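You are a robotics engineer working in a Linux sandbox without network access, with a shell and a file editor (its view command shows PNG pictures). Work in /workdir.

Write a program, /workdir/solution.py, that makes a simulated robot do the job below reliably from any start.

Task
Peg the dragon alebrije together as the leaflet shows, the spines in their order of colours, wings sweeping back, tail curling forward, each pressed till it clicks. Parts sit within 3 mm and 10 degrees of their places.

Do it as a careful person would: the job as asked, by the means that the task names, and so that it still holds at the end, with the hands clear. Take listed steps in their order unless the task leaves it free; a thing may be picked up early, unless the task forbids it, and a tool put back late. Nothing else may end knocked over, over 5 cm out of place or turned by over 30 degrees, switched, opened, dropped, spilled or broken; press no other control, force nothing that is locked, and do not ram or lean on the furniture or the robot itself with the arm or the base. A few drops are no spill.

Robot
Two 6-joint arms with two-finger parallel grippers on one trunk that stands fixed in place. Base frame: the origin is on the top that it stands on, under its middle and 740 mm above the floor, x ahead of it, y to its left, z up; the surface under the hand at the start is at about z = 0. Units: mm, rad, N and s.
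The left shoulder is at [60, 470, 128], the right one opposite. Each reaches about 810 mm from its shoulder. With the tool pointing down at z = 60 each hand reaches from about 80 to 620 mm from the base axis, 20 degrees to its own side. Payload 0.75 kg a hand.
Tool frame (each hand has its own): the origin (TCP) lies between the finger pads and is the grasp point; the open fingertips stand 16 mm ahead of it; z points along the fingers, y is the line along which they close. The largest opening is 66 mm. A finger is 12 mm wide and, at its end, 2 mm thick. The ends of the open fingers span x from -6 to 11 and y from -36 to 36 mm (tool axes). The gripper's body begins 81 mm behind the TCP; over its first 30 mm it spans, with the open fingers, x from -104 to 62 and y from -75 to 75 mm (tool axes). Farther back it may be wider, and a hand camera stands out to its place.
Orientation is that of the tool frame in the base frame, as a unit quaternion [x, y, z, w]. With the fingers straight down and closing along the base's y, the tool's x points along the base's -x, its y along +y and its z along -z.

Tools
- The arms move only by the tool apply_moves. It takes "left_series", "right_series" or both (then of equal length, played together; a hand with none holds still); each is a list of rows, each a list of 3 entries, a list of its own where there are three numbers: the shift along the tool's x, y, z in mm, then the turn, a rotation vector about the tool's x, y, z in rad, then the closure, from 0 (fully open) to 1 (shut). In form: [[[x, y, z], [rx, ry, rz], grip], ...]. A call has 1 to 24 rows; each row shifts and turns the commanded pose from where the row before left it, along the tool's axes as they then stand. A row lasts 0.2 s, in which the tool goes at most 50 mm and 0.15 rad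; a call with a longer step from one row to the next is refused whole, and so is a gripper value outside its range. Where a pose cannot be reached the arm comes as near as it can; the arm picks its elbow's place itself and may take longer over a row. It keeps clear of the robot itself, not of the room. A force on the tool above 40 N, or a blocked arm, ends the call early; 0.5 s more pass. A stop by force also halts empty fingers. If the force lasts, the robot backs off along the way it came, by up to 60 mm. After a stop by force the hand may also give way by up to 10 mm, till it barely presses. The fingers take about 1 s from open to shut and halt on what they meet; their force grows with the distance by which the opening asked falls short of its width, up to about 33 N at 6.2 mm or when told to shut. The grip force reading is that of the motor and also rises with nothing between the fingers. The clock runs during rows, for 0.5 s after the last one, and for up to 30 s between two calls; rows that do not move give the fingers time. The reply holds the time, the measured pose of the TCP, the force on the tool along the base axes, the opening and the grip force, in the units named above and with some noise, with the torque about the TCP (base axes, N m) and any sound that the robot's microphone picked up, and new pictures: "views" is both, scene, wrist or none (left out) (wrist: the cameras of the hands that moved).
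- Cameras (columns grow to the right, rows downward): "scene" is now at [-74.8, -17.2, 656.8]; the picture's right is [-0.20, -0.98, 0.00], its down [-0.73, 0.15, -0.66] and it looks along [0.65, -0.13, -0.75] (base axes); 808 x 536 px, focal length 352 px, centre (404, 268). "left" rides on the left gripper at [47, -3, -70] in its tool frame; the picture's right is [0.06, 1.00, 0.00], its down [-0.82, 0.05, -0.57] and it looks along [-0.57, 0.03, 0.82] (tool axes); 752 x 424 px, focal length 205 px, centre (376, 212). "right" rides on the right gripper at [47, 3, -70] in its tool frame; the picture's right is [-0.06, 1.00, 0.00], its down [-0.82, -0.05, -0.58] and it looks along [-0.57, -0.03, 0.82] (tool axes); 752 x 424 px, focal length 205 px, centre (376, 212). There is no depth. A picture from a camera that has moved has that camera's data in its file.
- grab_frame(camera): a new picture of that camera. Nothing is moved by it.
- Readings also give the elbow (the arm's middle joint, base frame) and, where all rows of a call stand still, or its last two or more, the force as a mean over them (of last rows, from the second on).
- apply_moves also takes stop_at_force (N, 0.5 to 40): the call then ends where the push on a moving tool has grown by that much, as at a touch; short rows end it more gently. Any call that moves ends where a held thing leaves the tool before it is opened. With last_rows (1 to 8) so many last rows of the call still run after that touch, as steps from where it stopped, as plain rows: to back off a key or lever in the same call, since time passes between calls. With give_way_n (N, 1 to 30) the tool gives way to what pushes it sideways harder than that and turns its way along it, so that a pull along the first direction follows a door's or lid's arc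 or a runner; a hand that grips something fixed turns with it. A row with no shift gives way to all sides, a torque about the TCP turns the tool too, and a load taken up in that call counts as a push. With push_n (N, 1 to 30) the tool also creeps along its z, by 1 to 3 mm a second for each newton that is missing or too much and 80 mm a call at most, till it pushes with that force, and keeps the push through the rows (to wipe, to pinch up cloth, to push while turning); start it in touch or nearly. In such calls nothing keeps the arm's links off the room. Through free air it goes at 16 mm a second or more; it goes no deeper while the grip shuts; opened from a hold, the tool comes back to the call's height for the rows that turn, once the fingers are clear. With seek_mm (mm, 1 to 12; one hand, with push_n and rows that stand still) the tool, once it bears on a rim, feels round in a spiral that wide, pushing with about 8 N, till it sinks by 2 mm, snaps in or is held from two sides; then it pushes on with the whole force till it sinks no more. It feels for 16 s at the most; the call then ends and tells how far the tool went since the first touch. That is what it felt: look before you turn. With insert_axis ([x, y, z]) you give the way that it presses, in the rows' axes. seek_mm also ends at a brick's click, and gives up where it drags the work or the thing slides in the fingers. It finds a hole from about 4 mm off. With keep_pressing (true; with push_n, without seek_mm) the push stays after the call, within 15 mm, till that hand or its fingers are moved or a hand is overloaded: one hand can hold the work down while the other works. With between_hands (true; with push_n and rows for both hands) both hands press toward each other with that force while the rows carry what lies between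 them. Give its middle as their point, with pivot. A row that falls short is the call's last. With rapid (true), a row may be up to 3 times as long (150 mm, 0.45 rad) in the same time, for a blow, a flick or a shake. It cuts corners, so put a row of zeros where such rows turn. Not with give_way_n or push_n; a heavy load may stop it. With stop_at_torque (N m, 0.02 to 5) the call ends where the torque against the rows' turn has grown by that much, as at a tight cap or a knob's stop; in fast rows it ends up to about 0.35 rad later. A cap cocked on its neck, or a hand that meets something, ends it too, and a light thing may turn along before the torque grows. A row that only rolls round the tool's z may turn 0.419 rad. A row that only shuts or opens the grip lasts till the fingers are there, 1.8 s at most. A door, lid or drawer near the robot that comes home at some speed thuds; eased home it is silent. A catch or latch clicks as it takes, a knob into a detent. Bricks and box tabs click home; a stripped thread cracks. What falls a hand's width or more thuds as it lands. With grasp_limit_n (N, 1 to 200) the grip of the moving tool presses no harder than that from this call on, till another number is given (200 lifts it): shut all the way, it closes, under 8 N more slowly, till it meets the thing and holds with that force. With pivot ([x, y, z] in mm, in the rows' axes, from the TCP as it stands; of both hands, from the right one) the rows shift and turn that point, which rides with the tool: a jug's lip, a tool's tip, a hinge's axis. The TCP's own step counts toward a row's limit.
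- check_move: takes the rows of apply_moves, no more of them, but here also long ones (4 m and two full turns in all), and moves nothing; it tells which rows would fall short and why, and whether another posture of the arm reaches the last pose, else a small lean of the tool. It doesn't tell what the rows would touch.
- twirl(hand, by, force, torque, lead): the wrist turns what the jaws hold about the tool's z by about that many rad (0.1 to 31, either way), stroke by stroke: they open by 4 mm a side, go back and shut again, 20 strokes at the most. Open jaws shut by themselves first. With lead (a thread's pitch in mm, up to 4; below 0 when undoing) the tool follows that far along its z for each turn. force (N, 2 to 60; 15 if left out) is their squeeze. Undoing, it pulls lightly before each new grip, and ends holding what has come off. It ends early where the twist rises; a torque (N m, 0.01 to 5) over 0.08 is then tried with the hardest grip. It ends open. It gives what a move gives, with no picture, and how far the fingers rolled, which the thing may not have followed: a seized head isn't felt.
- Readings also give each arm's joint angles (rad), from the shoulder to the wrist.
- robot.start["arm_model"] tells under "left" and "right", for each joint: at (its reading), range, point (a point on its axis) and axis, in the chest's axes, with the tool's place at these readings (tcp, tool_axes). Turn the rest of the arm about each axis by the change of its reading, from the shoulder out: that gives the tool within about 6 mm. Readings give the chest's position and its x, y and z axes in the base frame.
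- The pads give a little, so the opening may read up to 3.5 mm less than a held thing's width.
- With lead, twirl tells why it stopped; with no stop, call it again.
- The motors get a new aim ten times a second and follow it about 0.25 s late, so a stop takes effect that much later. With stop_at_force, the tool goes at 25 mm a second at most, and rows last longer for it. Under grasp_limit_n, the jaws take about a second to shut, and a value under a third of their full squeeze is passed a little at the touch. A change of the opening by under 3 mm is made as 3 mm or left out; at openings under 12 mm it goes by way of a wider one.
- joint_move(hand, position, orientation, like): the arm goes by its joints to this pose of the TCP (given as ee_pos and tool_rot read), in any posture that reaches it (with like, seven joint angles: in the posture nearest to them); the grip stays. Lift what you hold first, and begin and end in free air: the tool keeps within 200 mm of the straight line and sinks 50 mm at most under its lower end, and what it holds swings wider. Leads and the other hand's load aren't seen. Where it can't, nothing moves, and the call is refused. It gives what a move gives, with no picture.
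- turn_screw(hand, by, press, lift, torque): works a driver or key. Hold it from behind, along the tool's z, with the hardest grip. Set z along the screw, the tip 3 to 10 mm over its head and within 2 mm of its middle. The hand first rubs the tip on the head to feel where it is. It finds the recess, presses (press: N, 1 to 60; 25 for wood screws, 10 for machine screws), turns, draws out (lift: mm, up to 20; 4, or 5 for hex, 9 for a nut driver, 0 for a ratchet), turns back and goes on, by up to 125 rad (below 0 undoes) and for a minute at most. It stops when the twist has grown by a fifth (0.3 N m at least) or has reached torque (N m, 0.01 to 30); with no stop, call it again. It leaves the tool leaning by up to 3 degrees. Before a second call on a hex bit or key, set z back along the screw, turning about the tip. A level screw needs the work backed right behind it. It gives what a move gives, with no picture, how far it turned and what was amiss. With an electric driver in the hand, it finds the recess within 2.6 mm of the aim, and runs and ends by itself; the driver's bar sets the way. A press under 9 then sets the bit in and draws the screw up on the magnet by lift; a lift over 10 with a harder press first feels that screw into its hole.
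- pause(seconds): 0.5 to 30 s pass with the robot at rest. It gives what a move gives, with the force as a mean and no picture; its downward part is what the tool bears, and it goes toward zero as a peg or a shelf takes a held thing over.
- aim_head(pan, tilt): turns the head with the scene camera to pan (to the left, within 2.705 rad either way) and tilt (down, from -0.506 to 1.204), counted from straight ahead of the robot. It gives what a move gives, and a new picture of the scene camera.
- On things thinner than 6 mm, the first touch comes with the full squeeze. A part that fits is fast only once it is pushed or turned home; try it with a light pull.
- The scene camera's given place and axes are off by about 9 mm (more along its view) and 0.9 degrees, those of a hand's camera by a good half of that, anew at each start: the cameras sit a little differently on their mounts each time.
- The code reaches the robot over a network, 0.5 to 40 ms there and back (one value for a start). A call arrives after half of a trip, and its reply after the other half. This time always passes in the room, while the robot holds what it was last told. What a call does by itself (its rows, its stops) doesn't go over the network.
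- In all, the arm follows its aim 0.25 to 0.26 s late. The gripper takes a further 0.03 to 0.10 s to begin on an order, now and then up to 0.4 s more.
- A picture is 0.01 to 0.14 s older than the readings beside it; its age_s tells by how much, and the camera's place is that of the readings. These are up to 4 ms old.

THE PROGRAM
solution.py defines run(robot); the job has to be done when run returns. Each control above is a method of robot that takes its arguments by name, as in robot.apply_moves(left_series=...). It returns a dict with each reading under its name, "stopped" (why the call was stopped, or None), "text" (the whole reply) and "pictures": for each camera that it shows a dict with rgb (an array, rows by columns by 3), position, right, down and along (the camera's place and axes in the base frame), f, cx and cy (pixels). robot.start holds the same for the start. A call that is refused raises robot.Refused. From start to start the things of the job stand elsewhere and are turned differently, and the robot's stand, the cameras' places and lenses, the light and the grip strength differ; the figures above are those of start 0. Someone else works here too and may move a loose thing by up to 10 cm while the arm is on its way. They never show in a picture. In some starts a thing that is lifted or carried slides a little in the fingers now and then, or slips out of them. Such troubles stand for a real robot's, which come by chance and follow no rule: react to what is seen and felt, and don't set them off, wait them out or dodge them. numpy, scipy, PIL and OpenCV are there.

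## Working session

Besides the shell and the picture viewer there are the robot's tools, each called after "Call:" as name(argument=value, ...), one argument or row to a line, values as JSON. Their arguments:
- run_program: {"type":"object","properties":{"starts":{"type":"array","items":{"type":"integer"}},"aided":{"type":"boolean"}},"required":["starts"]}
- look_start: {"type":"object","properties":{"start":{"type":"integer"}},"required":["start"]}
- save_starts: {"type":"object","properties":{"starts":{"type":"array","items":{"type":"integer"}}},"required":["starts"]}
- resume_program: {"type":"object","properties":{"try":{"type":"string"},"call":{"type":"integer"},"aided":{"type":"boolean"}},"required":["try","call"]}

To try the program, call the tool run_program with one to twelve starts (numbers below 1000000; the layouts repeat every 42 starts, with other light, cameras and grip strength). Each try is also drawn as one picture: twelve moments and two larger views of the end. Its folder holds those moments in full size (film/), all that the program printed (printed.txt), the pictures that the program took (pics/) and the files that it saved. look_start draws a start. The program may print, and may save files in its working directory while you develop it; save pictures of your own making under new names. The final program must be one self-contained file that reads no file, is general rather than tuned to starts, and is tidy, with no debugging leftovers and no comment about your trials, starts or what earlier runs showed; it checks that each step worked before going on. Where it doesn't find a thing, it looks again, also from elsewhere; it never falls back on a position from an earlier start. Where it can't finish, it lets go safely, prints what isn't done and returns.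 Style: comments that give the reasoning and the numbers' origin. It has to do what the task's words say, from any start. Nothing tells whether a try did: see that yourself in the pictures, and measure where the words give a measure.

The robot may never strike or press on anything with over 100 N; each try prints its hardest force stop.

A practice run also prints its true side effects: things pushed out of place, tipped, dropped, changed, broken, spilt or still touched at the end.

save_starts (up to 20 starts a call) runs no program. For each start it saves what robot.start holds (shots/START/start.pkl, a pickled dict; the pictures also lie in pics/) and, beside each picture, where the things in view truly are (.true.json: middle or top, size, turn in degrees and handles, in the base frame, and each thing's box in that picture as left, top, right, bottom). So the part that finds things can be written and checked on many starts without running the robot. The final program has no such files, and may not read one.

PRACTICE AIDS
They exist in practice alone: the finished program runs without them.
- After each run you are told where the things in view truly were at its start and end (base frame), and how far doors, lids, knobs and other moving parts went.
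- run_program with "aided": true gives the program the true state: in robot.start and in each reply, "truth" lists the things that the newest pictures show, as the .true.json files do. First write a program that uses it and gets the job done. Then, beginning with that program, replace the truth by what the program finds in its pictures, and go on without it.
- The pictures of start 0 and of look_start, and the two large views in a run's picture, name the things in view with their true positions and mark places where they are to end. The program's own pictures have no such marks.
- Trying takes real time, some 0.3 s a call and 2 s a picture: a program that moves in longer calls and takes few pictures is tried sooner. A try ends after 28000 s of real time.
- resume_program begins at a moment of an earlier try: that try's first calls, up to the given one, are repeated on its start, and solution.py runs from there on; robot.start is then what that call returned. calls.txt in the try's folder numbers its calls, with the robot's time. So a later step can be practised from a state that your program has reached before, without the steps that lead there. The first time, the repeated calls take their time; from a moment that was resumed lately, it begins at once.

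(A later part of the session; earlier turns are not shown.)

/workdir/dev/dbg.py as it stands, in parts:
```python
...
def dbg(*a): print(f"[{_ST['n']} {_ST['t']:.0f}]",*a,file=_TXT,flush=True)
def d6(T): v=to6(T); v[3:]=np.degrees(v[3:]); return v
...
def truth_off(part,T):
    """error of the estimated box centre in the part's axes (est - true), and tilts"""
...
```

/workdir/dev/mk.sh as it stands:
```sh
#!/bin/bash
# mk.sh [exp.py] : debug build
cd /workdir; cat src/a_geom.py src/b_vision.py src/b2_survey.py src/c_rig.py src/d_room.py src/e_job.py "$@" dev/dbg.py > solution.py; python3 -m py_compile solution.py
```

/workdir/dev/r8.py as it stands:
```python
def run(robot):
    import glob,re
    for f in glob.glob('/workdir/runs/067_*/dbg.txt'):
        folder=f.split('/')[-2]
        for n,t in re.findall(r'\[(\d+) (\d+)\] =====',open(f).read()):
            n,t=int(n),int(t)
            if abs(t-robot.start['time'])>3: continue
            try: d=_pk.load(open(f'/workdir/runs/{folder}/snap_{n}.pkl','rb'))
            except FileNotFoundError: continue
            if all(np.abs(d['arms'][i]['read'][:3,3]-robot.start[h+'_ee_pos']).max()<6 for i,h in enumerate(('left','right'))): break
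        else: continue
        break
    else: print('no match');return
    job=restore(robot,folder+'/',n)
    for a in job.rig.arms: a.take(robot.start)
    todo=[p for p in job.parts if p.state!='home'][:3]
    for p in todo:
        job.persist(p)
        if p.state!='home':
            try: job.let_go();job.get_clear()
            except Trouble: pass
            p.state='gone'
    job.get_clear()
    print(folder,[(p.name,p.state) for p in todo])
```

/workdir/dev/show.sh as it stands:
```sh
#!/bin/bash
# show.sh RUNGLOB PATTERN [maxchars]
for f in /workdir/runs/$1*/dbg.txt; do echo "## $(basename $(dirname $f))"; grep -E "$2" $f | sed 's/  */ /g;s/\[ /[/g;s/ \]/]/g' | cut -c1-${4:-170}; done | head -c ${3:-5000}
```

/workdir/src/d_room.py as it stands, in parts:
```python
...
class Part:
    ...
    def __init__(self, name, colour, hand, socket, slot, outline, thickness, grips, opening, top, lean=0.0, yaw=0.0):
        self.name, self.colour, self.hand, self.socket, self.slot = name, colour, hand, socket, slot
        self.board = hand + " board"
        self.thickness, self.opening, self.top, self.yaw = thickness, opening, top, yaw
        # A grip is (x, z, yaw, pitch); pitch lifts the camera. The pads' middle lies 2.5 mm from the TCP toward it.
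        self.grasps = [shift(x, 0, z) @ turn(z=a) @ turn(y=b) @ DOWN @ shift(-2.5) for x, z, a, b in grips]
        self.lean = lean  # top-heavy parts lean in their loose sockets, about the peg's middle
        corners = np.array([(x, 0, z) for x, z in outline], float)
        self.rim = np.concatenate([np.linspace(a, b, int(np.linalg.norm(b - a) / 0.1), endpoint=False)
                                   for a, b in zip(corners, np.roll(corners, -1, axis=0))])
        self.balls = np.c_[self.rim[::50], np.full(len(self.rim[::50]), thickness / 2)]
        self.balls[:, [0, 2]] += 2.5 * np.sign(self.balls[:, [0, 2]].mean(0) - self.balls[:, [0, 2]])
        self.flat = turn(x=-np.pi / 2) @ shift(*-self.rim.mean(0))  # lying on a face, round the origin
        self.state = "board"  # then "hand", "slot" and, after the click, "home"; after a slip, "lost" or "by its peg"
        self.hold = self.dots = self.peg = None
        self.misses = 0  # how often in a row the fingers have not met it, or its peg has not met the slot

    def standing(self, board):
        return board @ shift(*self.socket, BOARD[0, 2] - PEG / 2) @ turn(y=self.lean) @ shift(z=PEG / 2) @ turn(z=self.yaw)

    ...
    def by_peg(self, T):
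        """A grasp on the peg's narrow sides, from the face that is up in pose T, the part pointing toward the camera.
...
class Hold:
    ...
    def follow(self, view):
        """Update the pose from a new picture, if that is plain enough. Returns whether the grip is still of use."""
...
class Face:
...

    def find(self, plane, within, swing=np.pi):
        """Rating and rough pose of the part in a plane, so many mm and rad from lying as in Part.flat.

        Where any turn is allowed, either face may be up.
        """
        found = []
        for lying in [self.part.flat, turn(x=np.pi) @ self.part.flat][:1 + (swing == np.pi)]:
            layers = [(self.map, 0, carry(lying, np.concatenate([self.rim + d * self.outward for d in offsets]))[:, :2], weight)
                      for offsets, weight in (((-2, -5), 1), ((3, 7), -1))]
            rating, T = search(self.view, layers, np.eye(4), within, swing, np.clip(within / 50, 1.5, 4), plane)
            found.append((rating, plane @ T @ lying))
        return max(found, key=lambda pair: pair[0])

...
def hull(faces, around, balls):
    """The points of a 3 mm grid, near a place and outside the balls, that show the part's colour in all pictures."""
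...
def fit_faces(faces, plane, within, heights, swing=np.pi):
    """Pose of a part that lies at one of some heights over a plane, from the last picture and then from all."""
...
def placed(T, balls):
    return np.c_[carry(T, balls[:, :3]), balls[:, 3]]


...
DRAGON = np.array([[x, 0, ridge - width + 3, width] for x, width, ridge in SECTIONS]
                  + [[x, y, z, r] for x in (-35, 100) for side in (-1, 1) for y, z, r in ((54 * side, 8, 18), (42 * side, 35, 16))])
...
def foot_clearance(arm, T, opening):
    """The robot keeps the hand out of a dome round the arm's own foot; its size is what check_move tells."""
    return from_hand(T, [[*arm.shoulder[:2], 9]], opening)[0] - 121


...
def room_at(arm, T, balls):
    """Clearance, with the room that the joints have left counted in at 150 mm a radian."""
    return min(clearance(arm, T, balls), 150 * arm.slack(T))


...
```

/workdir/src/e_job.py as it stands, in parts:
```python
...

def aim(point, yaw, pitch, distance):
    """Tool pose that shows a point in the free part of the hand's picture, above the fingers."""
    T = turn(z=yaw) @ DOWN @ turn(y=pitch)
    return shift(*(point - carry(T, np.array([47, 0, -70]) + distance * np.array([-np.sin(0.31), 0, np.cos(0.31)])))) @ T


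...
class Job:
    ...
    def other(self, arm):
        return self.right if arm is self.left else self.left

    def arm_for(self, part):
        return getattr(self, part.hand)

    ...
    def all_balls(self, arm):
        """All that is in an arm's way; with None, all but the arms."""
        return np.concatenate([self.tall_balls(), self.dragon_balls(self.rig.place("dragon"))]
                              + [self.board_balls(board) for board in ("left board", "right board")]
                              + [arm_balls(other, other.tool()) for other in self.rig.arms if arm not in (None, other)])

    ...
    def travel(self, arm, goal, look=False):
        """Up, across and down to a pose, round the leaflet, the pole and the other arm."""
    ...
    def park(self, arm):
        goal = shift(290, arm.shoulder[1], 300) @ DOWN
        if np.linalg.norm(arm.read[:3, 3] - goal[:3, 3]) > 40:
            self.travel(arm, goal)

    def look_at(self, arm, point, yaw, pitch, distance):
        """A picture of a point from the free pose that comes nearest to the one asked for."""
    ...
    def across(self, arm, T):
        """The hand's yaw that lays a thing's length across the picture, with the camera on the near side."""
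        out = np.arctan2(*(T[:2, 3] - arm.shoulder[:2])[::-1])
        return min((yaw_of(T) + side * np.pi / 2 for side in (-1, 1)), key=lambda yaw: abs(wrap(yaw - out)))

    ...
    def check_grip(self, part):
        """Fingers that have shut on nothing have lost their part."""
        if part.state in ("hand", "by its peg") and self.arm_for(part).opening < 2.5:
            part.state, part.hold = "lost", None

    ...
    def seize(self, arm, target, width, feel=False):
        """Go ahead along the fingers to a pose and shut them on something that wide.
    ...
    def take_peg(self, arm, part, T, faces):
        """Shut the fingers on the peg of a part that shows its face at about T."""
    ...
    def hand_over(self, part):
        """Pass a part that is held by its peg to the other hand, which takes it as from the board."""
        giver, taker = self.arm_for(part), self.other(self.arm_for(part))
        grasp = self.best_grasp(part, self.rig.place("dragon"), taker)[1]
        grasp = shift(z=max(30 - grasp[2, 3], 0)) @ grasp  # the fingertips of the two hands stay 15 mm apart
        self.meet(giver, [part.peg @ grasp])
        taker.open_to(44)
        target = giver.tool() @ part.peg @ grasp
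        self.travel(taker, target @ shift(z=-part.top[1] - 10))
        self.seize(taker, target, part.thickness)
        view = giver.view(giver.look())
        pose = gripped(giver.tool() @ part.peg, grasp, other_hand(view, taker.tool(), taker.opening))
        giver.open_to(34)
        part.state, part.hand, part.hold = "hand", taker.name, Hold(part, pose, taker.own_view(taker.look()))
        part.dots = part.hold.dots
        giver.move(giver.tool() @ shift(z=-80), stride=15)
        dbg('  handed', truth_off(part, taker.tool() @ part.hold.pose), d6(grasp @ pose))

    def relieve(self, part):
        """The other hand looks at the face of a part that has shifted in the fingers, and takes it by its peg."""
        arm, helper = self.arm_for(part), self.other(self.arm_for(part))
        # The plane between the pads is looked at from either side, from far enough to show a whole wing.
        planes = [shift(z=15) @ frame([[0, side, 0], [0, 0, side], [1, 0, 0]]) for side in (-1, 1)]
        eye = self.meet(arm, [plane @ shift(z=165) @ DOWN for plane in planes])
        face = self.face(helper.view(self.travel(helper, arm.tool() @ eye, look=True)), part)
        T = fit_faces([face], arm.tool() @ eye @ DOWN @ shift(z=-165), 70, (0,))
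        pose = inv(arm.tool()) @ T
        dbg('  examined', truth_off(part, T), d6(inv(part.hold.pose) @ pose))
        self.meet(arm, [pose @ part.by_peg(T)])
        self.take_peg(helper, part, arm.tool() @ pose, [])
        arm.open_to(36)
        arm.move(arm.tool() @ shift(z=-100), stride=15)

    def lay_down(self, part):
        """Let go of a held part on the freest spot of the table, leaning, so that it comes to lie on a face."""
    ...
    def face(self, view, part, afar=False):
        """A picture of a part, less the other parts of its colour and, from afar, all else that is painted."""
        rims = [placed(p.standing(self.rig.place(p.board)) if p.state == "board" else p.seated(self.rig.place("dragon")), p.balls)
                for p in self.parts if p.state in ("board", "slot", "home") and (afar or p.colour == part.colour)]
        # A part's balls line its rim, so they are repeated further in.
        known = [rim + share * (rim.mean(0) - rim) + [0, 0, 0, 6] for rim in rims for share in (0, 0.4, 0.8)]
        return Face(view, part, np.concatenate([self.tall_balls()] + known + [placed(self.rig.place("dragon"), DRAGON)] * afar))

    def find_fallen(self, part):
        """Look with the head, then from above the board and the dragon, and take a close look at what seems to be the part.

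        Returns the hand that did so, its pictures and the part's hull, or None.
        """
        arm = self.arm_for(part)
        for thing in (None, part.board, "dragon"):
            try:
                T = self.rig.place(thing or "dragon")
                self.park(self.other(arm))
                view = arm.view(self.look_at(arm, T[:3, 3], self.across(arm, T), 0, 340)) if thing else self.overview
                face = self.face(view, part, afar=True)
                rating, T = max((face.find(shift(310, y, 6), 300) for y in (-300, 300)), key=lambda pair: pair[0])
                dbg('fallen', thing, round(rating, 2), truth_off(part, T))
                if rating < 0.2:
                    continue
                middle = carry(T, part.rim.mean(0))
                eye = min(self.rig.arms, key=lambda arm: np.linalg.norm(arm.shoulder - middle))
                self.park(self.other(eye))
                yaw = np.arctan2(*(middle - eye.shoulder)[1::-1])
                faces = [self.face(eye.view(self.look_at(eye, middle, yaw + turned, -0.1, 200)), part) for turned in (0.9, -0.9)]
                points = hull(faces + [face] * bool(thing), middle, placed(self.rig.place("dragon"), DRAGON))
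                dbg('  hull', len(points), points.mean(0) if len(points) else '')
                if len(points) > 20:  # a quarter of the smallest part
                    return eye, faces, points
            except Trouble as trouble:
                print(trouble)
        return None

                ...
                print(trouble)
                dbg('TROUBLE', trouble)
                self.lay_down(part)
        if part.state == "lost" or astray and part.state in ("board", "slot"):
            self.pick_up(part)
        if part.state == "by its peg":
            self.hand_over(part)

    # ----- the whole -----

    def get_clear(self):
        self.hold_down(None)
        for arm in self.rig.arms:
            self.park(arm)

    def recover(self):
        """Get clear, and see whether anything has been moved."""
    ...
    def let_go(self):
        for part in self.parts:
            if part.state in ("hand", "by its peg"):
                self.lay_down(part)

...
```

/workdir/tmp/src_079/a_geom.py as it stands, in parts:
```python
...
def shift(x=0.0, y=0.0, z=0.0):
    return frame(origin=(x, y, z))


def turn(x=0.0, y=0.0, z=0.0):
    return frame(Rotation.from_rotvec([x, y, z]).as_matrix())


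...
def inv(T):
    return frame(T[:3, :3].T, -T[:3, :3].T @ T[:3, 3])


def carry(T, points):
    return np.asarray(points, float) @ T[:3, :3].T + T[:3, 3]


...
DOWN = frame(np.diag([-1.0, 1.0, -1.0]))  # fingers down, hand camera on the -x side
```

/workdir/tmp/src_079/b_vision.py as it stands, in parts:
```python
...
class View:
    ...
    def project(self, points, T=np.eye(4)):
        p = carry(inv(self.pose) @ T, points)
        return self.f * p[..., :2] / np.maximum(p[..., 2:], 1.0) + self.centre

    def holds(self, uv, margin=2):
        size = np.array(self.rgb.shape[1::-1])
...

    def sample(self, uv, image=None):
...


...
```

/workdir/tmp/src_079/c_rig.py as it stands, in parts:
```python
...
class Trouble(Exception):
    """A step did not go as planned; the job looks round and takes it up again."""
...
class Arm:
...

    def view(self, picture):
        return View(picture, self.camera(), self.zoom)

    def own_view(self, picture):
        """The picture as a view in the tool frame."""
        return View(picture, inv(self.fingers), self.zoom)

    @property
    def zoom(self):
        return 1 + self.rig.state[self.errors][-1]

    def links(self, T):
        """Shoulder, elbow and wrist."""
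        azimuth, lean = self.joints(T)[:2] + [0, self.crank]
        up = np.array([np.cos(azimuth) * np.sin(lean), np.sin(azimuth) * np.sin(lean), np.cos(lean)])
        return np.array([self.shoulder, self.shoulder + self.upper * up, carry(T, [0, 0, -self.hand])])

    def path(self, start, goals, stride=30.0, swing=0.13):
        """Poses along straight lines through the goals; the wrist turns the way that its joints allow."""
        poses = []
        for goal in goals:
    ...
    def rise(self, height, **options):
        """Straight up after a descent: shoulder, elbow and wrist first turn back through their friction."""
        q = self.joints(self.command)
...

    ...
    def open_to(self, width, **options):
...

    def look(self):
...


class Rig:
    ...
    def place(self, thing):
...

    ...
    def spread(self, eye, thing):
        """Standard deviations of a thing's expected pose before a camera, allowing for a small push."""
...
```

```bash
cd /workdir && python - <<'E'
def sub(f,a,b):
    s=open(f).read(); assert s.count(a)==1,(a,s.count(a)); open(f,'w').write(s.replace(a,b))
d='src/d_room.py';e='src/e_job.py'
sub(d,'''    def find(self, plane, within, swing=np.pi):
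''','''    def blot(self):
        """Rating and place of the plainest patch of the part's colour and size, anywhere on the table."""
        spots = np.mgrid[20:700:4, -760:760:4, 10:11][..., 0].transpose(1, 2, 0)
        uv, size = self.view.project(spots), self.part.top[1] / 20
        own = np.float32((self.view.sample(uv, self.map) > 0.5) & self.view.holds(uv))
        rating = ndimage.gaussian_filter(own, size) - ndimage.gaussian_filter(own, 3 * size)
        best = np.unravel_index(rating.argmax(), rating.shape)
        return rating[best], spots[best]

    def find(self, plane, within, swing=np.pi):
''')
sub(d,'''        self.state = "board"  # then "hand", "slot" and, after the click, "home"; after a slip, "lost" or "by its peg"
''','''        # Then "hand", "slot" and, after the click, "home". After a slip: "lost", held "askew" or held "by its peg".
        self.state = "board"
''')
sub(d,'''    def standing(self, board):
''','''    @property
    def held(self):
        return self.state in ("hand", "askew", "by its peg")

    def standing(self, board):
''')
s=open(e).read()
i=s.index("    def find_fallen(self");j=s.index("    # ----- the whole -----")
s=s[:i]+'''    def inspect(self, part, middle):
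        """A close look at a place, from two sides and from straight above: the hand, its pictures and the part's hull."""
        eye, faces = min(self.rig.arms, key=lambda arm: np.linalg.norm(arm.shoulder - middle)), []
        yaw = np.arctan2(*(middle - eye.shoulder)[1::-1])
        self.park(self.other(eye))
        for turned, pitch in ((0.9, -0.1), (-0.9, -0.1), (0, GAZE)):
            faces.append(self.face(eye.view(self.look_at(eye, middle, yaw + turned, pitch, 200)), part))
            points = hull(faces, middle, placed(self.rig.place("dragon"), DRAGON))
            dbg('  hull', len(points), points.mean(0) if len(points) else '')
            if len(points) < 20:  # a quarter of the smallest part
                raise Trouble(f"no {part.name} lies there")
            if len(faces) > 1:
                middle = points.mean(0)
        return eye, faces, points

    def find_fallen(self, part):
        """Look with the head, then from above the board and the dragon. Returns what a close look shows, or None."""
        arm = self.arm_for(part)
        for thing in (None, part.board, "dragon"):
            try:
                T = self.rig.place(thing or "dragon")
                self.park(self.other(arm))
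                view = arm.view(self.look_at(arm, T[:3, 3], self.across(arm, T), 0, 340)) if thing else self.overview
                rating, middle = self.face(view, part, afar=True).blot()
                dbg('fallen', thing, round(rating, 2), middle)
                if rating > 0.1:
                    return self.inspect(part, middle)
            except Trouble as trouble:
                print(trouble)
                dbg('TROUBLE', trouble)
        return None

    def free_grasp(self, part, grasps, low, wanted):
        """The arm and the grasp that have most room among the things over a height; at about equal room, the wanted arm."""
        balls = self.all_balls(None)
        balls = balls[balls[:, 2] + balls[:, 3] > low]

        def room(arm, grasp):
            return min(foot_clearance(arm, grasp, 32), *(room_at(arm, grasp @ shift(z=z), balls) for z in (0, -75)))

        arm, grasp = max(((arm, grasp) for arm in self.rig.arms for grasp in grasps),
                         key=lambda option: min(room(*option), 15) + (option[0] is wanted))
        dbg('  room', arm.name, room(arm, grasp))
        if room(arm, grasp) < 0:
            raise Trouble(f"the {part.name} lies where no hand can take it")
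        self.park(self.other(arm))
        return arm, grasp

    def fetch(self, part, eye, faces, points):
        """Take a fallen part: by its peg where it lies flat, by its faces where it stands on edge."""
        middle, (spread, axes) = points.mean(0), np.linalg.eigh(np.cov(points[:, :2].T))
        dbg('  width', np.sqrt(12 * spread), np.percentile(points[:, 2], (5, 95)))
        # An even strip is sqrt(12) standard deviations wide.
        if part.name != "horn" and np.sqrt(12 * spread[0]) < part.thickness + 8:
            height = max(np.percentile(points[:, 2], 95) - 25, 20)
            over = shift(*middle[:2], height) @ turn(z=np.arctan2(axes[1, 1], axes[0, 1]))
            arm, grasp = self.free_grasp(part, [over @ DOWN, over @ turn(z=np.pi) @ DOWN], height - 16, self.arm_for(part))
            arm.open_to(32)
            self.travel(arm, shift(z=75) @ grasp)
            self.seize(arm, grasp, part.thickness)
            part.state, part.hand = "askew", arm.name
        else:
            T = fit_faces(faces, shift(*middle[:2]), 40, part.thickness / 2 + np.arange(0, 19, 6))
            dbg('  lies', truth_off(part, T))
            arm, _ = self.free_grasp(part, [T @ part.by_peg(T)], T[2, 3] + 3, self.other(self.arm_for(part)))
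            self.take_peg(arm, part, T, faces if arm is eye else [])
        arm.rise(120)

    def pick_up(self, part):
        """Search for a part that is not where it should be, and fetch it."""
        found = self.find_fallen(part)
        in_socket = carry(part.standing(self.rig.place(part.board)), part.rim.mean(0))
        if found and np.linalg.norm(found[2].mean(0) - in_socket) > 12:
            part.state = "lost"
            self.fetch(part, *found)
        elif part.state == "lost":  # it may have slid back into its socket; the next grip will tell
            part.state, part.hand = "board", part.board.split()[0]

    def regain(self, part):
        """After a trouble, get a part that has slipped into a proper grip again. Two misses also count as a slip."""
        self.check_grip(part)
        arm, astray = self.arm_for(part), part.misses > 1
        part.misses %= 2
        if part.state == "hand" and (astray or not part.hold.follow(arm.own_view(arm.look()))):
            part.state, part.hold = "askew", None
        if part.state == "lost" or astray and part.state in ("board", "slot"):
            self.pick_up(part)
        try:
            if part.state == "askew":
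                self.relieve(part)
            if part.state == "by its peg":
                self.hand_over(part)
        except Trouble:
            part.misses += 1
            if astray and part.held:  # the hands do not manage it in this grip
                self.lay_down(part)
            raise

'''+s[j:]
s=s.replace('''if part.state in ("hand", "by its peg") and self.arm_for(part).opening < 2.5:''','''if part.held and self.arm_for(part).opening < 2.5:''')
s=s.replace('''            if part.state in ("hand", "by its peg"):
''','''            if part.held:
''')
s=s.replace("dbg('  examined', truth_off(part, T), d6(inv(part.hold.pose) @ pose))","dbg('  examined', truth_off(part, T), d6(pose))")
s=s.replace('''distance * np.array([-np.sin(0.31), 0, np.cos(0.31)])''','''distance * np.array([-np.sin(GAZE), 0, np.cos(GAZE)])''')
s=s.replace('''

def aim(point''','''GAZE = 0.31  # rad from the fingers' line to the free part of the hand's picture


def aim(point''',1)
open(e,'w').write(s)
E
sed -n 1,22p src/e_job.py | cut -c1-140; grep -n "askew\|\.held" src/e_job.py | cut -c1-150
```

```text
# ---------------------------------------------------------------------------
# The job
# ---------------------------------------------------------------------------

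CRUISE = 255.0  # at this height of the TCP, a carried peg passes 20 mm over the finished dragon
# A slot takes a tip from 1.3 mm off. Along the pads (x), where the part can slide, the search goes wider,
# and first toward the head, since a top-heavy part slips toward the tail.
FEELING = ((0, 0), (0, 0), (-2, 0), (2, 0), (-4, 0), (0, 1.6), (0, -1.6), (4, 0),
           (2, 1.6), (-2, -1.6), (2, -1.6), (-2, 1.6), (-6, 0), (6, 0))
FORCES = 8, 13, 18, 24, 30  # N. Pegs differ in what they take; 30 is the most that the robot pushes with
GAZE = 0.31  # rad from the fingers' line to the free part of the hand's picture


def aim(point, yaw, pitch, distance):
    """Tool pose that shows a point in the free part of the hand's picture, above the fingers."""
    T = turn(z=yaw) @ DOWN @ turn(y=pitch)
    return shift(*(point - carry(T, np.array([47, 0, -70]) + distance * np.array([-np.sin(GAZE), 0, np.cos(GAZE)])))) @ T


def gripped(T, grasp, tool):
    """Pose in the tool frame of a part at T on which the fingers have shut, near the meant grasp.

413:        if part.held and self.arm_for(part).opening < 2.5:
852:            part.state, part.hand = "askew", arm.name
876:            part.state, part.hold = "askew", None
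880:            if part.state == "askew":
886:            if astray and part.held:  # the hands do not manage it in this grip
933:            if part.held:
```

```bash
cd /workdir && python - <<'E'
def sub(f,a,b):
    s=open(f).read(); assert s.count(a)==1,(a,s.count(a)); open(f,'w').write(s.replace(a,b))
e='src/e_job.py'
sub(e,"if astray and part.held:  # the hands","if part.misses > 1 and part.held:  # the hands")
sub(e,"""        part.dots = part.hold.dots
        giver.move""","""        part.dots, part.misses = part.hold.dots, 0
        giver.move""")
E
bash dev/mk.sh dev/r8.py dev/x3.py dev/inj.py; cat dev/x3.py
```

```text
FAULTS={12:('drop',0,0),13:('drop',0,0)}
```

Call:
resume_program(
  try="067_start1044",
  call=543,
  aided=true,
)

```text
start 1044: the program ran to its end; ended at 958 s after 107 calls; force stops 0; side effects: none; picture: runs/086_start1044/film.png
truly, at the start (base frame, mm): dragon body middle [239.0, -75.0, 62.0], turned -4.0 degrees; red spine middle [504.0, 242.0, 28.0], turned -120.0 degrees; orange spine middle [439.0, 251.0, 31.0], turned -120.0 degrees; yellow spine middle [453.0, 156.0, 34.0], turned -120.0 degrees; green spine middle [389.0, 164.0, 35.0], turned -120.0 degrees; blue spine middle [465.0, 294.0, 34.0], turned -120.0 degrees; purple spine middle [478.0, 199.0, 31.0], turned -120.0 degrees; pink spine middle [414.0, 207.0, 28.0], turned -120.0 degrees; white horn middle [270.0, -496.0, 34.0], turned -76.0 degrees; yellow ear middle [246.0, -399.0, 39.0], turned -76.0 degrees; orange wing middle [292.0, -420.0, 56.0], turned -76.0 degrees; white horn middle [282.0, -544.0, 34.0], turned -76.0 degrees; yellow ear middle [258.0, -447.0, 39.0], turned -76.0 degrees; orange wing middle [331.0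, -411.0, 56.0], turned -76.0 degrees; green tail middle [343.0, -521.0, 63.0], turned -76.0 degrees; leaflet middle [593.0, -156.0, 133.0], turned -83.0 degrees
truly, at the end (base frame, mm): dragon body middle [128.0, -95.0, 62.0], turned 52.0 degrees; red spine middle [105.0, -124.0, 96.0], turned 52.0 degrees; orange spine middle [120.0, -105.0, 101.0], turned 51.0 degrees; yellow spine middle [135.0, -86.0, 104.0], turned 52.0 degrees; green spine middle [150.0, -66.0, 105.0], turned 52.0 degrees; blue spine middle [166.0, -47.0, 103.0], turned 52.0 degrees; purple spine middle [181.0, -28.0, 99.0], turned 52.0 degrees; pink spine middle [196.0, -9.0, 94.0], turned 52.0 degrees; white horn middle [42.0, -181.0, 137.0], turned 58.0 degrees; yellow ear middle [59.0, -149.0, 145.0], turned 52.0 degrees; orange wing middle [161.0, -99.0, 125.0], turned 52.0 degrees; white horn middle [63.0, -198.0, 137.0], turned 54.0 degrees; yellow ear middle [91.0, -174.0, 145.0], turned 51.0 degrees; orange wing middle [116.0, -64.0, 125.0], turned 52.0 degrees; green tail middle [224.0, 27.0, 124.0], turned 52.0 degrees; wing drying board middle [305.0, -458.0, 9.0], turned -77.0 degrees
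wing: the wing has slipped out
067_start1044 [('wing', 'home')]
```

Call:
resume_program(
  try="067_start1041",
  call=522,
  aided=true,
)

```text
start 1041: the program ran to its end; ended at 917 s after 93 calls; force stops 0; side effects: none; picture: runs/087_start1041/film.png
truly, at the start (base frame, mm): dragon body middle [203.0, -15.0, 62.0], turned 66.0 degrees; red spine middle [382.0, 374.0, 28.0], turned -114.0 degrees; orange spine middle [317.0, 376.0, 31.0], turned -114.0 degrees; yellow spine middle [342.0, 283.0, 34.0], turned -114.0 degrees; green spine middle [277.0, 284.0, 35.0], turned -114.0 degrees; blue spine middle [337.0, 421.0, 34.0], turned -114.0 degrees; purple spine middle [362.0, 329.0, 31.0], turned -114.0 degrees; pink spine middle [297.0, 330.0, 28.0], turned -114.0 degrees; white horn middle [197.0, -360.0, 34.0], turned -67.0 degrees; yellow ear middle [159.0, -268.0, 39.0], turned -67.0 degrees; orange wing middle [208.0, -282.0, 56.0], turned -67.0 degrees; white horn middle [216.0, -407.0, 34.0], turned -67.0 degrees; yellow ear middle [178.0, -314.0, 39.0], turned -67.0 degrees; orange wing middle [245.0, -267.0, 56.0], turned -67.0 degrees; green tail middle [274.0, -374.0, 63.0], turned -67.0 degrees; spine drying board middle [334.0, 341.0, 9.0], turned -114.0 degrees
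truly, at the end (base frame, mm): dragon body middle [232.0, 22.0, 62.0], turned 46.0 degrees; red spine middle [206.0, -5.0, 96.0], turned 45.0 degrees; orange spine middle [223.0, 12.0, 101.0], turned 45.0 degrees; yellow spine middle [240.0, 30.0, 104.0], turned 45.0 degrees; green spine middle [258.0, 47.0, 105.0], turned 46.0 degrees; blue spine middle [275.0, 65.0, 103.0], turned 46.0 degrees; purple spine middle [292.0, 82.0, 99.0], turned 46.0 degrees; pink spine middle [309.0, 100.0, 94.0], turned 46.0 degrees; white horn middle [138.0, -56.0, 137.0], turned 42.0 degrees; yellow ear middle [158.0, -25.0, 145.0], turned 46.0 degrees; orange wing middle [265.0, 13.0, 125.0], turned 45.0 degrees; white horn middle [157.0, -75.0, 137.0], turned 47.0 degrees; yellow ear middle [187.0, -53.0, 145.0], turned 46.0 degrees; orange wing middle [223.0, 54.0, 125.0], turned 46.0 degrees; green tail middle [341.0, 132.0, 124.0], turned 45.0 degrees; spine drying board middle [343.0, 338.0, 9.0], turned -113.0 degrees
wing: the wing has slipped out
067_start1041 [('wing', 'home')]
```

```bash
cd /workdir; P='INJECT|after|TROUBLE|fallen|hull|faces|lies|  room|width|examined|seized|peg|handed|meet|finger|=====|Error'; dev/show.sh 086 "$P" 3000 150; echo; dev/show.sh 087 "$P" 3000 150
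```

```text
## 086_start1044
[543 0] ===== wing board
[554 795] INJECT ('drop', 0, 0)
[557 799] after 0.0 [('orange wing', [345.0, -636.0, 43.0], 101.0, 116), ('orange wing', [115.0, -66.0, 125.0], 52.0, 0)]
[559 805] TROUBLE the wing has slipped out
[559 805] ===== wing lost
[561 810] fallen None 0.54 [352 -668 10]
[562 814] hull 9276 [340.87 -637.14 44.32]
[564 820] hull 1349 [339.57 -635.9 36.75]
[565 824] hull 1124 [339.75 -631.49 38.94]
[565 824] width [7.69 91.84] [11. 68.]
[565 824] room right 112.67868949980556
[572 836] seized right 6.0 [0.82 -0.92 3.41] [-0.79 0.33 0.82 0.4 0.26 0.52]
[575 840] meet right 0.51 [200. -60. 290.] [-0.16 0.7 -0.7] [-0.07 -0.71 -0.7]
[578 850] faces [0.56] [1.23 -0.53 -1.45 0.09 -0. -0.1]
[578 850] examined c[195. -59. 289.] off[2.1 -5.2 -2.2] tilt 113/117 yaw -43/-46.0 [54.73 0.53 10.31 -93.39 1.75 144.63]
[579 855] meet right 0.5 [260. -60. 290.] [0.38 0.61 -0.7] [-0.47 -0.57 -0.67]
[583 865] faces [0.45] [0.07 1.25 0.95 -0.01 0.01 -0.]
[583 865] peg c[252. -51. 279.] off[0.6 2.4 -2.] tilt 115/117 yaw -84/-91.0
[594 875] seized left 8.2 [1.26 -0.9 0.94] [0.56 1.67 -0.15 -0.07 0.38 0.1]
[597 881] meet left 0.51 [320. 60. 290.] [-0.19 -0.69 -0.7] [0.24 0.66 -0.71]
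[611 906] seized right 6.7 [3.03 5.59 1.91] [-3.68 -2.61 -1.54 0.08 0.08 0.29]
[612 906] finger 1.5505879 [0.33 0. 1.72] [1. 0. 0.25]
[615 910] handed c[278. 24. 301.] off[-1.3 2.2 -1.] tilt 46/46 yaw 164/164.0 [-0.28 0. 0.93 0. 0.19 0.]

## 087_start1041
[522 0] ===== wing board
[533 776] INJECT ('drop', 0, 0)
[536 780] after 0.0 [('orange wing', [265.0, -485.0, 4.0], 50.0, 90), ('orange wing', [132.0, -81.0, 125.0], 51.0, 0)]
[537 785] TROUBLE the wing has slipped out
[537 785] ===== wing lost
[539 790] fallen None 0.35 [272 -516 10]
[540 793] hull 12518 [246.13 -498.54 42.41]
[542 799] hull 6415 [253.17 -485.44 25.68]
[543 804] hull 5913 [253.71 -484.89 24.56]
[543 804] width [49.06 78.11] [2. 62.]
[543 804] faces [0.42, 0.49, 0.48] [0.95 1.13 -0.15 0.01 -0.02 -0.06]
[543 804] lies c[265. -485. 10.] off[-0.1 -6.4 0.3] tilt 90/90 yaw 48/50.0
[543 804] room right 46.01581636504943
[545 810] faces [0.46, 0.44, 0.46, 0.52] [-0.04 0.97 0.22 0.01 -0.01 -0.01]
[545 810] peg c[265. -486. 10.] off[-0.5 -6.2 -0.6] tilt 89/90 yaw 48/50.0
[558 822] seized right 8.0 [-6.65 -2.56 17.28] [-0.6 -5.08 3.69 0.13 -0.37 0.41]
[561 825] meet right 0.51 [260. -60. 290.] [-0.16 0.7 -0.7] [0.11 -0.68 -0.72]
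[574 845] seized left 6.0 [4.3 -8.18 2.8] [-2.2 1.38 -0.65 -0.28 0.07 -0.24]
[575 846] finger 1.9313662 [-1.33 0. 1.83] [0.24 0. 0.24]
[578 850] handed c[279. -11. 310.] off[0.4 0.1 -0.5] tilt 44/44 yaw 13/13.0 [-1.26 0. 2.34 0. 0. 0.]
```

```bash
cd /workdir; rm -rf tmp/src_087; cp -r src tmp/src_087; echo "FAULTS={11:('swing',30,6),12:('drop',0,0),13:('drop',0.35,230)}" > dev/x3.py; bash dev/mk.sh dev/r8.py dev/x3.py dev/inj.py
```

```text
(no output)
```

Call:
resume_program(
  try="067_start1046",
  call=444,
  aided=true,
)

```text
start 1046: the program ran to its end; ended at 1359 s after 371 calls; force stops 0; side effects: none; picture: runs/088_start1046/film.png
truly, at the start (base frame, mm): dragon body middle [314.0, 95.0, 62.0], turned -161.0 degrees; red spine middle [295.0, 435.0, 28.0], turned -54.0 degrees; orange spine middle [262.0, 379.0, 31.0], turned -54.0 degrees; yellow spine middle [355.0, 355.0, 34.0], turned -54.0 degrees; green spine middle [321.0, 299.0, 35.0], turned -54.0 degrees; blue spine middle [232.0, 420.0, 34.0], turned -54.0 degrees; purple spine middle [325.0, 395.0, 31.0], turned -54.0 degrees; pink spine middle [292.0, 339.0, 28.0], turned -54.0 degrees; white horn middle [237.0, -349.0, 34.0], turned -67.0 degrees; yellow ear middle [198.0, -257.0, 39.0], turned -67.0 degrees; orange wing middle [248.0, -271.0, 56.0], turned -67.0 degrees; white horn middle [256.0, -395.0, 34.0], turned -67.0 degrees; yellow ear middle [218.0, -303.0, 39.0], turned -67.0 degrees; orange wing middle [284.0, -256.0, 56.0], turned -67.0 degrees; green tail middle [313.0, -363.0, 63.0], turned -67.0 degrees; spine drying board middle [301.0, 377.0, 9.0], turned -54.0 degrees
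truly, at the end (base frame, mm): dragon body middle [294.0, -80.0, 62.0], turned 154.0 degrees; red spine middle [328.0, -97.0, 96.0], turned 154.0 degrees; orange spine middle [306.0, -86.0, 101.0], turned 154.0 degrees; yellow spine middle [284.0, -75.0, 104.0], turned 154.0 degrees; green spine middle [262.0, -65.0, 105.0], turned 154.0 degrees; blue spine middle [240.0, -54.0, 103.0], turned 154.0 degrees; purple spine middle [218.0, -43.0, 99.0], turned 154.0 degrees; pink spine middle [196.0, -32.0, 94.0], turned 154.0 degrees; white horn middle [398.0, -146.0, 137.0], turned 158.0 degrees; yellow ear middle [362.0, -136.0, 145.0], turned 154.0 degrees; orange wing middle [292.0, -47.0, 125.0], turned 154.0 degrees; white horn middle [409.0, -122.0, 137.0], turned 157.0 degrees; yellow ear middle [380.0, -100.0, 145.0], turned 154.0 degrees; orange wing middle [301.0, -281.0, 44.0], turned -69.0 degrees; green tail middle [155.0, -12.0, 124.0], turned 153.0 degrees; spine drying board middle [303.0, 377.0, 9.0], turned -52.0 degrees
tail: the tail has shifted in the fingers
tail: the left fingers have missed
tail: the right fingers have missed
wing: the wing has slipped out
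wing: the wing lies where no hand can take it
wing: the wing lies where no hand can take it
wing: the wing lies where no hand can take it
wing: the wing lies where no hand can take it
wing: the wing lies where no hand can take it
wing: the wing lies where no hand can take it
wing: the wing lies where no hand can take it
wing: the wing has slipped out
067_start1046 [('tail', 'home'), ('wing', 'gone'), ('wing', 'home')]
```

Call:
resume_program(
  try="067_start1047",
  call=462,
  aided=true,
)

```text
start 1047: the program ran to its end; ended at 1565 s after 432 calls; force stops 0; side effects: none; picture: runs/089_start1047/film.png
truly, at the start (base frame, mm): dragon body middle [241.0, -72.0, 62.0], turned -158.0 degrees; red spine middle [353.0, 280.0, 28.0], turned -126.0 degrees; orange spine middle [290.0, 295.0, 31.0], turned -126.0 degrees; yellow spine middle [294.0, 199.0, 34.0], turned -126.0 degrees; green spine middle [231.0, 214.0, 35.0], turned -126.0 degrees; blue spine middle [319.0, 335.0, 34.0], turned -126.0 degrees; purple spine middle [324.0, 239.0, 31.0], turned -126.0 degrees; pink spine middle [260.0, 254.0, 28.0], turned -126.0 degrees; white horn middle [352.0, -370.0, 34.0], turned -70.0 degrees; yellow ear middle [318.0, -276.0, 39.0], turned -70.0 degrees; orange wing middle [366.0, -293.0, 56.0], turned -70.0 degrees; white horn middle [369.0, -417.0, 34.0], turned -70.0 degrees; yellow ear middle [335.0, -323.0, 39.0], turned -70.0 degrees; orange wing middle [404.0, -279.0, 56.0], turned -70.0 degrees; green tail middle [427.0, -388.0, 63.0], turned -70.0 degrees; wing drying board middle [376.0, -335.0, 9.0], turned -70.0 degrees
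truly, at the end (base frame, mm): dragon body middle [218.0, -34.0, 62.0], turned 147.0 degrees; red spine middle [250.0, -54.0, 96.0], turned 147.0 degrees; orange spine middle [229.0, -41.0, 101.0], turned 147.0 degrees; yellow spine middle [208.0, -27.0, 104.0], turned 147.0 degrees; green spine middle [188.0, -14.0, 105.0], turned 147.0 degrees; blue spine middle [167.0, -1.0, 103.0], turned 147.0 degrees; purple spine middle [147.0, 12.0, 99.0], turned 147.0 degrees; pink spine middle [126.0, 26.0, 94.0], turned 147.0 degrees; white horn middle [313.0, -111.0, 137.0], turned 150.0 degrees; yellow ear middle [279.0, -97.0, 145.0], turned 147.0 degrees; orange wing middle [463.0, 478.0, 4.0], turned -8.0 degrees; white horn middle [328.0, -88.0, 137.0], turned 151.0 degrees; yellow ear middle [301.0, -63.0, 145.0], turned 147.0 degrees; orange wing middle [188.0, -49.0, 125.0], turned 147.0 degrees; green tail middle [342.0, 175.0, 6.0], turned -39.0 degrees; wing drying board middle [376.0, -332.0, 9.0], turned -71.0 degrees
tail: the tail has shifted in the fingers
tail: the right fingers have missed
tail: the right arm was stopped (stopped (left hand): the held thing left the tool; the commanded pose is now the measured one)
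tail: the tail is not between the fingers
tail: the tail is not between the fingers
tail: the tail lies where no hand can take it
tail: the tail lies where no hand can take it
tail: the tail lies where no hand can take it
wing: the wing has slipped out
wing: the wing lies where no hand can take it
wing: the wing lies where no hand can take it
wing: the wing lies where no hand can take it
wing: the wing lies where no hand can take it
wing: the wing has shifted in the fingers
wing: the wing has slipped out
wing: the wing has shifted in the fingers
wing: the wing has shifted in the fingers
wing: the wing has shifted in the fingers
wing: the wing has shifted in the fingers
wing: the wing has shifted in the fingers
wing: the wing has shifted in the fingers
wing: the wing has shifted in the fingers
067_start1047 [('tail', 'gone'), ('wing', 'home'), ('wing', 'gone')]
```

```bash
cd /workdir; P='INJECT|after|TROUBLE|fallen|faces|lies|  room|width|examined|seized|peg|handed|finger|=====|Error'; dev/show.sh 088 "$P" 5000 140; echo; dev/show.sh 089 "$P" 5000 140
```

```text
## 088_start1046
[444 0] ===== tail board
[458 696] INJECT ('swing', 30, 6)
[462 701] after 10.8 [('green tail', [317.0, -360.0, 63.0], -67.0, 3)]
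[468 714] TROUBLE the tail has shifted in the fingers
[468 714] ===== tail hand
[474 734] faces [0.5] [0.66 -4.16 0.65 0.11 0.02 0.11]
[474 734] examined c[214. -53. 271.] off[1.6 -10.4 2.] tilt 60/52 yaw 59/53.0 [21.78 -4.16 38.05 -5.36 -144.74 10.52]
[480 752] faces [0.51] [-0.53 -0.67 0.4 0.06 0.01 0.01]
[480 752] peg c[208. -59. 263.] off[1.2 -13.9 1.] tilt 75/65 yaw 58/51.0
[495 766] seized left 13.3 [-0.72 4.55 0.14] [1.89 0.13 0.07 -0.13 -0.02 0.53]
[497 768] TROUBLE the left fingers have missed
[497 768] ===== tail askew
[504 792] faces [0.52] [-0.73 -4.47 0.51 0.09 0.03 0.13]
[504 792] examined c[213. -53. 270.] off[0.7 -9.6 1.2] tilt 61/54 yaw 64/57.0 [23.51 -4.47 36.38 -7.02 -140.44 9.55]
[510 811] faces [0.52] [0.28 -2.81 0.56 0.08 0.02 0.01]
[510 811] peg c[206. -62. 260.] off[0.7 -16. 0.2] tilt 79/69 yaw 50/42.0
[521 820] seized left 4.5 [-1.97 6.11 -0.44] [-1.97 -1.12 7.32 0.09 -0.46 0.14]
[538 852] seized right 0.0 [0.97 5.21 4.16] [6.4 1.55 2.6 -0.42 0.67 0.58]
[548 879] TROUBLE the right fingers have missed
[548 879] ===== tail lost
[550 883] fallen None 0.25 [404 456 10]
[554 897] width [27.45 98.17] [2. 23.]
[554 897] faces [0.41, 0.46, 0.52] [0.97 -0.98 -0.22 -0. -0.04 -0.]
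[554 897] lies c[411. 459. 5.] off[1.8 -1. -4.9] tilt 90/90 yaw -114/-113.0
[554 897] room left 64.49411413688786
[556 904] faces [0.41, 0.45, 0.53, 0.44] [1.45 5.99 1.92 0. -0.06 0.]
[556 904] peg c[411. 459. 5.] off[2. -1. -5.2] tilt 90/90 yaw -113/-113.0
[566 913] seized left 7.7 [-0.87 -0.57 9.21] [-0.49 -1.53 0.58 -0.05 -0.38 0.19]
[578 934] seized right 11.2 [0.43 3.24 4.03] [-0.56 1.11 2.03 -0.1 0.32 -0.19]
[579 935] finger 1.9187444 [-1.9 0. 1.8] [0.37 0. 0.24]
[582 940] handed c[174. -43. 314.] off[4.5 -0.4 2.2] tilt 46/48 yaw -41/-41.0 [4.16 -0. 4.6 0. 0.25 0.]
[630 995] ===== wing board
[643 1010] INJECT ('drop', 0, 0)
[646 1014] after 0.0 [('orange wing', [249.0, -268.0, 56.0], -66.0, 3), ('orange wing', [300.0, -282.0, 44.0], -68.0, 37)]
[648 1022] TROUBLE the wing has slipped out
[648 1022] ===== wing lost
[650 1029] fallen None 0.01 [176 -556 10]
[651 1032] fallen right board 0.41 [344 -312 10]
[655 1046] width [7.72 110.17] [8. 86.]
[655 1046] room right -0.7207035248398768
[655 1046] TROUBLE the wing lies where no hand can take it
[655 1046] ===== wing lost
[657 1050] fallen None 0.0 [20 -760 10]
[658 1052] fallen right board 0.42 [344 -312 10]
[662 1066] width [7.81 100.06] [8. 83.]
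[662 1066] room right -0.6197135430779213
[662 1066] TROUBLE the wing lies where no hand can take it
[662 1066] ===== wing lost
[664 1070] fallen None 0.0 [20 -760 10]
[665 1073] fallen right board 0.41 [344 -312 10]
[669 1087] width [7.1 102.96] [8. 86.]
[669 1087] room right -1.0447161804434586
[669 1087] TROUBLE the wing lies where no hand can take it
[669 1087] ===== wing lost
[671 1091] fallen None 0.0 [20 -760 10]
[672 1094] fallen right board 0.4 [344 -312 10]
[676 1108] width [8.93 107.62] [5. 80.]
[676 1108] room right -0.4815820185520465
[676 1108] TROUBLE the wing lies where no hand can take it
[676 1108] ===== wing lost
[678 1112] fallen None 0.0 [20 -760 10]
[679 1114] fallen right board 0.41 [340 -308 10]
[683 1129] width [5.59 70.3] [17. 83.]
[683 1129] room right -2.1774317717676297
[683 1129] TROUBLE the wing lies where no hand can take it
[683 1129] ===== wing lost
[685 1133] fallen None 0.0 [20 -760 10]
[686 1136] fallen right board 0.41 [344 -312 10]
[690 1150] width [7.28 102.09] [8. 86.]
[690 1150] room right -1.11687958705528
[690 1150] TROUBLE the wing lies where no hand can take it
[690 1150] ===== wing lost
[692 1154] fallen None 0.0 [20 -760 10]
[693 1156] fallen right board 0.42 [344 -312 10]
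[697 1170] width [8.45 103.06] [5. 83.]
[697 1170] room right -0.5364505394594801
[697 1170] TROUBLE the wing lies where no hand can take it
[698 1174] ===== wing board
[710 1190] INJECT ('drop', 0.35, 230)
[713 1194] after 0.0 [('orange wing', [402.0, -513.0, 26.0], -67.0, 37), ('orange wing', [301.0, -281.0, 44.0], -69.0, 37)]
[715 1202] TROUBLE the wing has slipped out
[715 1202] ===== wing lost
[717 1208] fallen None 0.47 [436 -540 10]
[721 1222] width [7.33 105.27] [5. 68.]
[721 1222] room right 123.60837628418
[730 1236] seized right 5.9 [1.45 -0.6 4.17] [-0.25 -0.83 0.58 0.3 0.12 0.1]
[736 1252] faces [0.42] [1.54 -2.36 -1.11 0.02 -0.04 -0.11]
[736 1252] examined c[194. -46. 275.] off[-1.9 -4.4 1.7] tilt 55/56 yaw 176/-180.0 [-49.03 2.36 29.3 169.16 9.53 57.68]
[741 1267] faces [0.48] [0.74 1.14 -0.1 0. -0.01 -0.]
[741 1267] peg c[321. -49. 269.] off[-3.6 2.9 -1.] tilt 55/56 yaw 147/151.0
[756 1280] seized left 8.0 [1. 0.24 0.91] [2.11 -2.98 -6.15 0.5 -0.17 0.87]
[770 1303] seized right 5.9 [0.51 0.3 2.97] [-1.17 -1.88 1.06 0.27 0.2 -0.17]
[771 1304] finger 1.8272198 [-2.7 0. 2.1] [0.24 0. 0.37]
[774 1308] handed c[150. -32. 295.] off[-4.3 0.7 1.8] tilt 
## 089_start1047
[462 0] ===== tail board
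[489 706] INJECT ('swing', 30, 6)
[493 712] after 10.8 [('green tail', [429.0, -386.0, 63.0], -71.0, 3)]
[499 725] TROUBLE the tail has shifted in the fingers
[499 725] ===== tail hand
[504 741] faces [0.46] [-0.04 -6.47 0.08 0.14 0.02 0.06]
[504 741] examined c[210. -64. 265.] off[2.6 -10.4 -1.3] tilt 65/57 yaw 16/12.0 [22.01 -6.47 39.01 -1.72 -148.21 12.03]
[509 756] faces [0.54] [0.08 -0.2 0.43 0.07 -0.01 0.02]
[509 756] peg c[206. -61. 260.] off[3.6 -15.2 -1.3] tilt 76/64 yaw 56/48.0
[522 767] seized left 8.1 [-1.17 4.47 0.59] [0.73 -0.93 2.7 0.01 0.08 0.91]
[538 791] seized right 0.0 [7.74 5.44 4.42] [10.1 13.63 9.03 -0.68 1.52 -0.92]
[540 795] TROUBLE the right fingers have missed
[540 795] ===== tail by its peg
[562 851] TROUBLE the right arm was stopped (stopped (left hand): the held thing left the tool; the commanded pose is now the measured one)
[562 851] ===== tail lost
[564 854] fallen None 0.0 [20 -760 10]
[566 862] fallen right board 0.0 [20 -760 10]
[567 866] fallen dragon 0.0 [20 -760 10]
[576 882] TROUBLE the tail is not between the fingers
[576 882] ===== tail board
[586 899] TROUBLE the tail is not between the fingers
[586 899] ===== tail board
[588 904] fallen None 0.0 [20 -760 10]
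[589 906] fallen right board 0.0 [20 -760 10]
[590 910] fallen dragon 0.16 [340 172 10]
[595 927] width [25.26 91.85] [2. 32.]
[595 927] faces [0.41, 0.4, 0.44] [-0.42 -0.98 0.42 0. -0. 0.]
[595 927] lies c[342. 180. 5.] off[-2.7 -1. -3.9] tilt 90/90 yaw -39/-39.0
[595 927] room left -12.364694060973392
[595 927] TROUBLE the tail lies where no hand can take it
[595 927] ===== tail lost
[597 934] fallen None 0.0 [20 -760 10]
[598 936] fallen right board 0.0 [20 -760 10]
[599 939] fallen dragon 0.14 [340 176 10]
[604 957] width [25.31 91.48] [2. 32.]
[604 957] faces [0.41, 0.4, 0.43] [-0.45 -0.9 -0.14 -0. -0.01 -0.]
[604 957] lies c[342. 180. 5.] off[-2.6 -0.9 -3.8] tilt 90/90 yaw -40/-39.0
[604 957] room left -14.0
[604 957] TROUBLE the tail lies where no hand can take it
[604 957] ===== tail lost
[606 963] fallen None 0.0 [20 -760 10]
[607 966] fallen right board 0.0 [20 -760 10]
[608 969] fallen dragon 0.14 [340 176 10]
[613 986] width [24.82 91.5] [2. 32.]
[613 986] faces [0.41, 0.38, 0.43] [0.09 -0.93 0.89 0. -0.01 0.01]
[613 986] lies c[343. 179. 5.] off[-2.4 -0.9 -3.8] tilt 90/90 yaw -39/-39.0
[613 986] room left -13.080231230888188
[613 986] TROUBLE the tail lies where no hand can take it
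[614 992] ===== wing board
[627 1007] INJECT ('drop', 0, 0)
[630 1011] after 0.0 [('orange wing', [366.0, -291.0, 56.0], -71.0, 4), ('orange wing', [411.0, -286.0, 44.0], -70.0, 37)]
[632 1020] TROUBLE the wing has slipped out
[632 1020] ===== wing lost
[634 1026] fallen None 0.48 [460 -304 10]
[638 1040] width [6.51 52.42] [17. 80.]
[638 1040] room right -1.0278702188500404
[638 1040] TROUBLE the wing lies where no hand can take it
[638 1040] ===== wing lost
[640 1045] fallen None 0.48 [464 -312 10]
[644 1059] width [6.86 51.47] [14. 77.]
[644 1059] room right -0.6229897571885488
[644 1059] TROUBLE the wing lies where no hand can take it
[644 1059] ===== wing lost
[646 1064] fallen None 0.48 [460 -304 10]
[650 1078] width [6.53 50.6] [23. 80.]
[650 1078] room right -1.3069395568895459
[650 1078] TROUBLE the wing lies where no hand can take it
[650 1078] ===== wing lost
[652 1083] fallen None 0.49 [460 -304 10]
[656 1098] width [6.61 50.99] [20. 80.]
[656 1098] room right -1.2235749823385618
[656 1098] TROUBLE the wing lies where no hand can take it
[656 1098] ===== wing lost
[658 1102] fallen None 0.49 [468 -316 10]
[662 1116] width [5.17 48.54] [35.9 86.]
[662 1116] room right 1.2470510387546971
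[670 1130] seized right 5.9 [-1.95 -1.19 2.39] [0.84 -0.31 2.15 0.11 0.01 0.37]
[675 1141] faces [0.41] [-0.34 1.92 1.29 -0.02 0.01 0.06]
[675 1141] examined c[184. -17. 254.] off[-0.9 6.4 -2.] tilt 43/44 yaw -11/-14.0 [44.04 1.92 90.83 5.02 176.27 1.77]
[679 1152] faces [0.4] [-0.13 -0.15 0.64 0. -0. 0.06]
[679 1152] peg c[216. 38. 243.] off[-4.4 1.1 -4.2] tilt 44/45 yaw -43/-48.0
[692 1163] seized left 7.1 [0.23 1.14 2.83] [-2.12 -0.72 3.84 0.09 -0.1 0.05]
[709 1190] seized right 5.9 [5.64 7.84 3.6] [-4.06 -2.57 -1.64 -0.16 -0.21 0.07]
[710 1191] finger 1.7899091 [-0.4 0. 2.3] [0.37 0. 0.24]
[713 1194] handed c[333. -48. 311.] off[-1.1 3.6 -6.6] tilt 45/45 yaw -16/-16.0 [2.17 -0. 1.14 -0. -0.54 0.]
[716 1206] TROUBLE the wing has shifted in the fingers
[716 1206] ===== wing hand
[721 1220] faces [0.4] [0.32 3.44 -1.17 -0.13 0. -0.05]
[721 1220] examined c[166. -59. 278.] off[-0.2 5.9 -5.] tilt 51/43 yaw 163/164.0 [1.53 -3.44 37.73 171.93 4.01 8.22]
[725 1231] faces [0.46] [-0.53 3.54 0.73 0.04 0. -0.04]
[725 1231] peg c[173. -48. 270.] off[0.4 0. -3.7] tilt 53/48 yaw 148/152.0
[736 1241] seized left 8.1 [-1.21 4.21 0.35] [-4.89 -0.46 5.56 -0.33 -0.46 -0.46]
[752 1264] seized right 5.9 [8.07 8.44 4.43] [1. 0.24 1.25 0.12 0.09 -0.14]
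[753 1265] finger 2.1932764 [-2. 0. 1.5] [0. 0. 0.]
```

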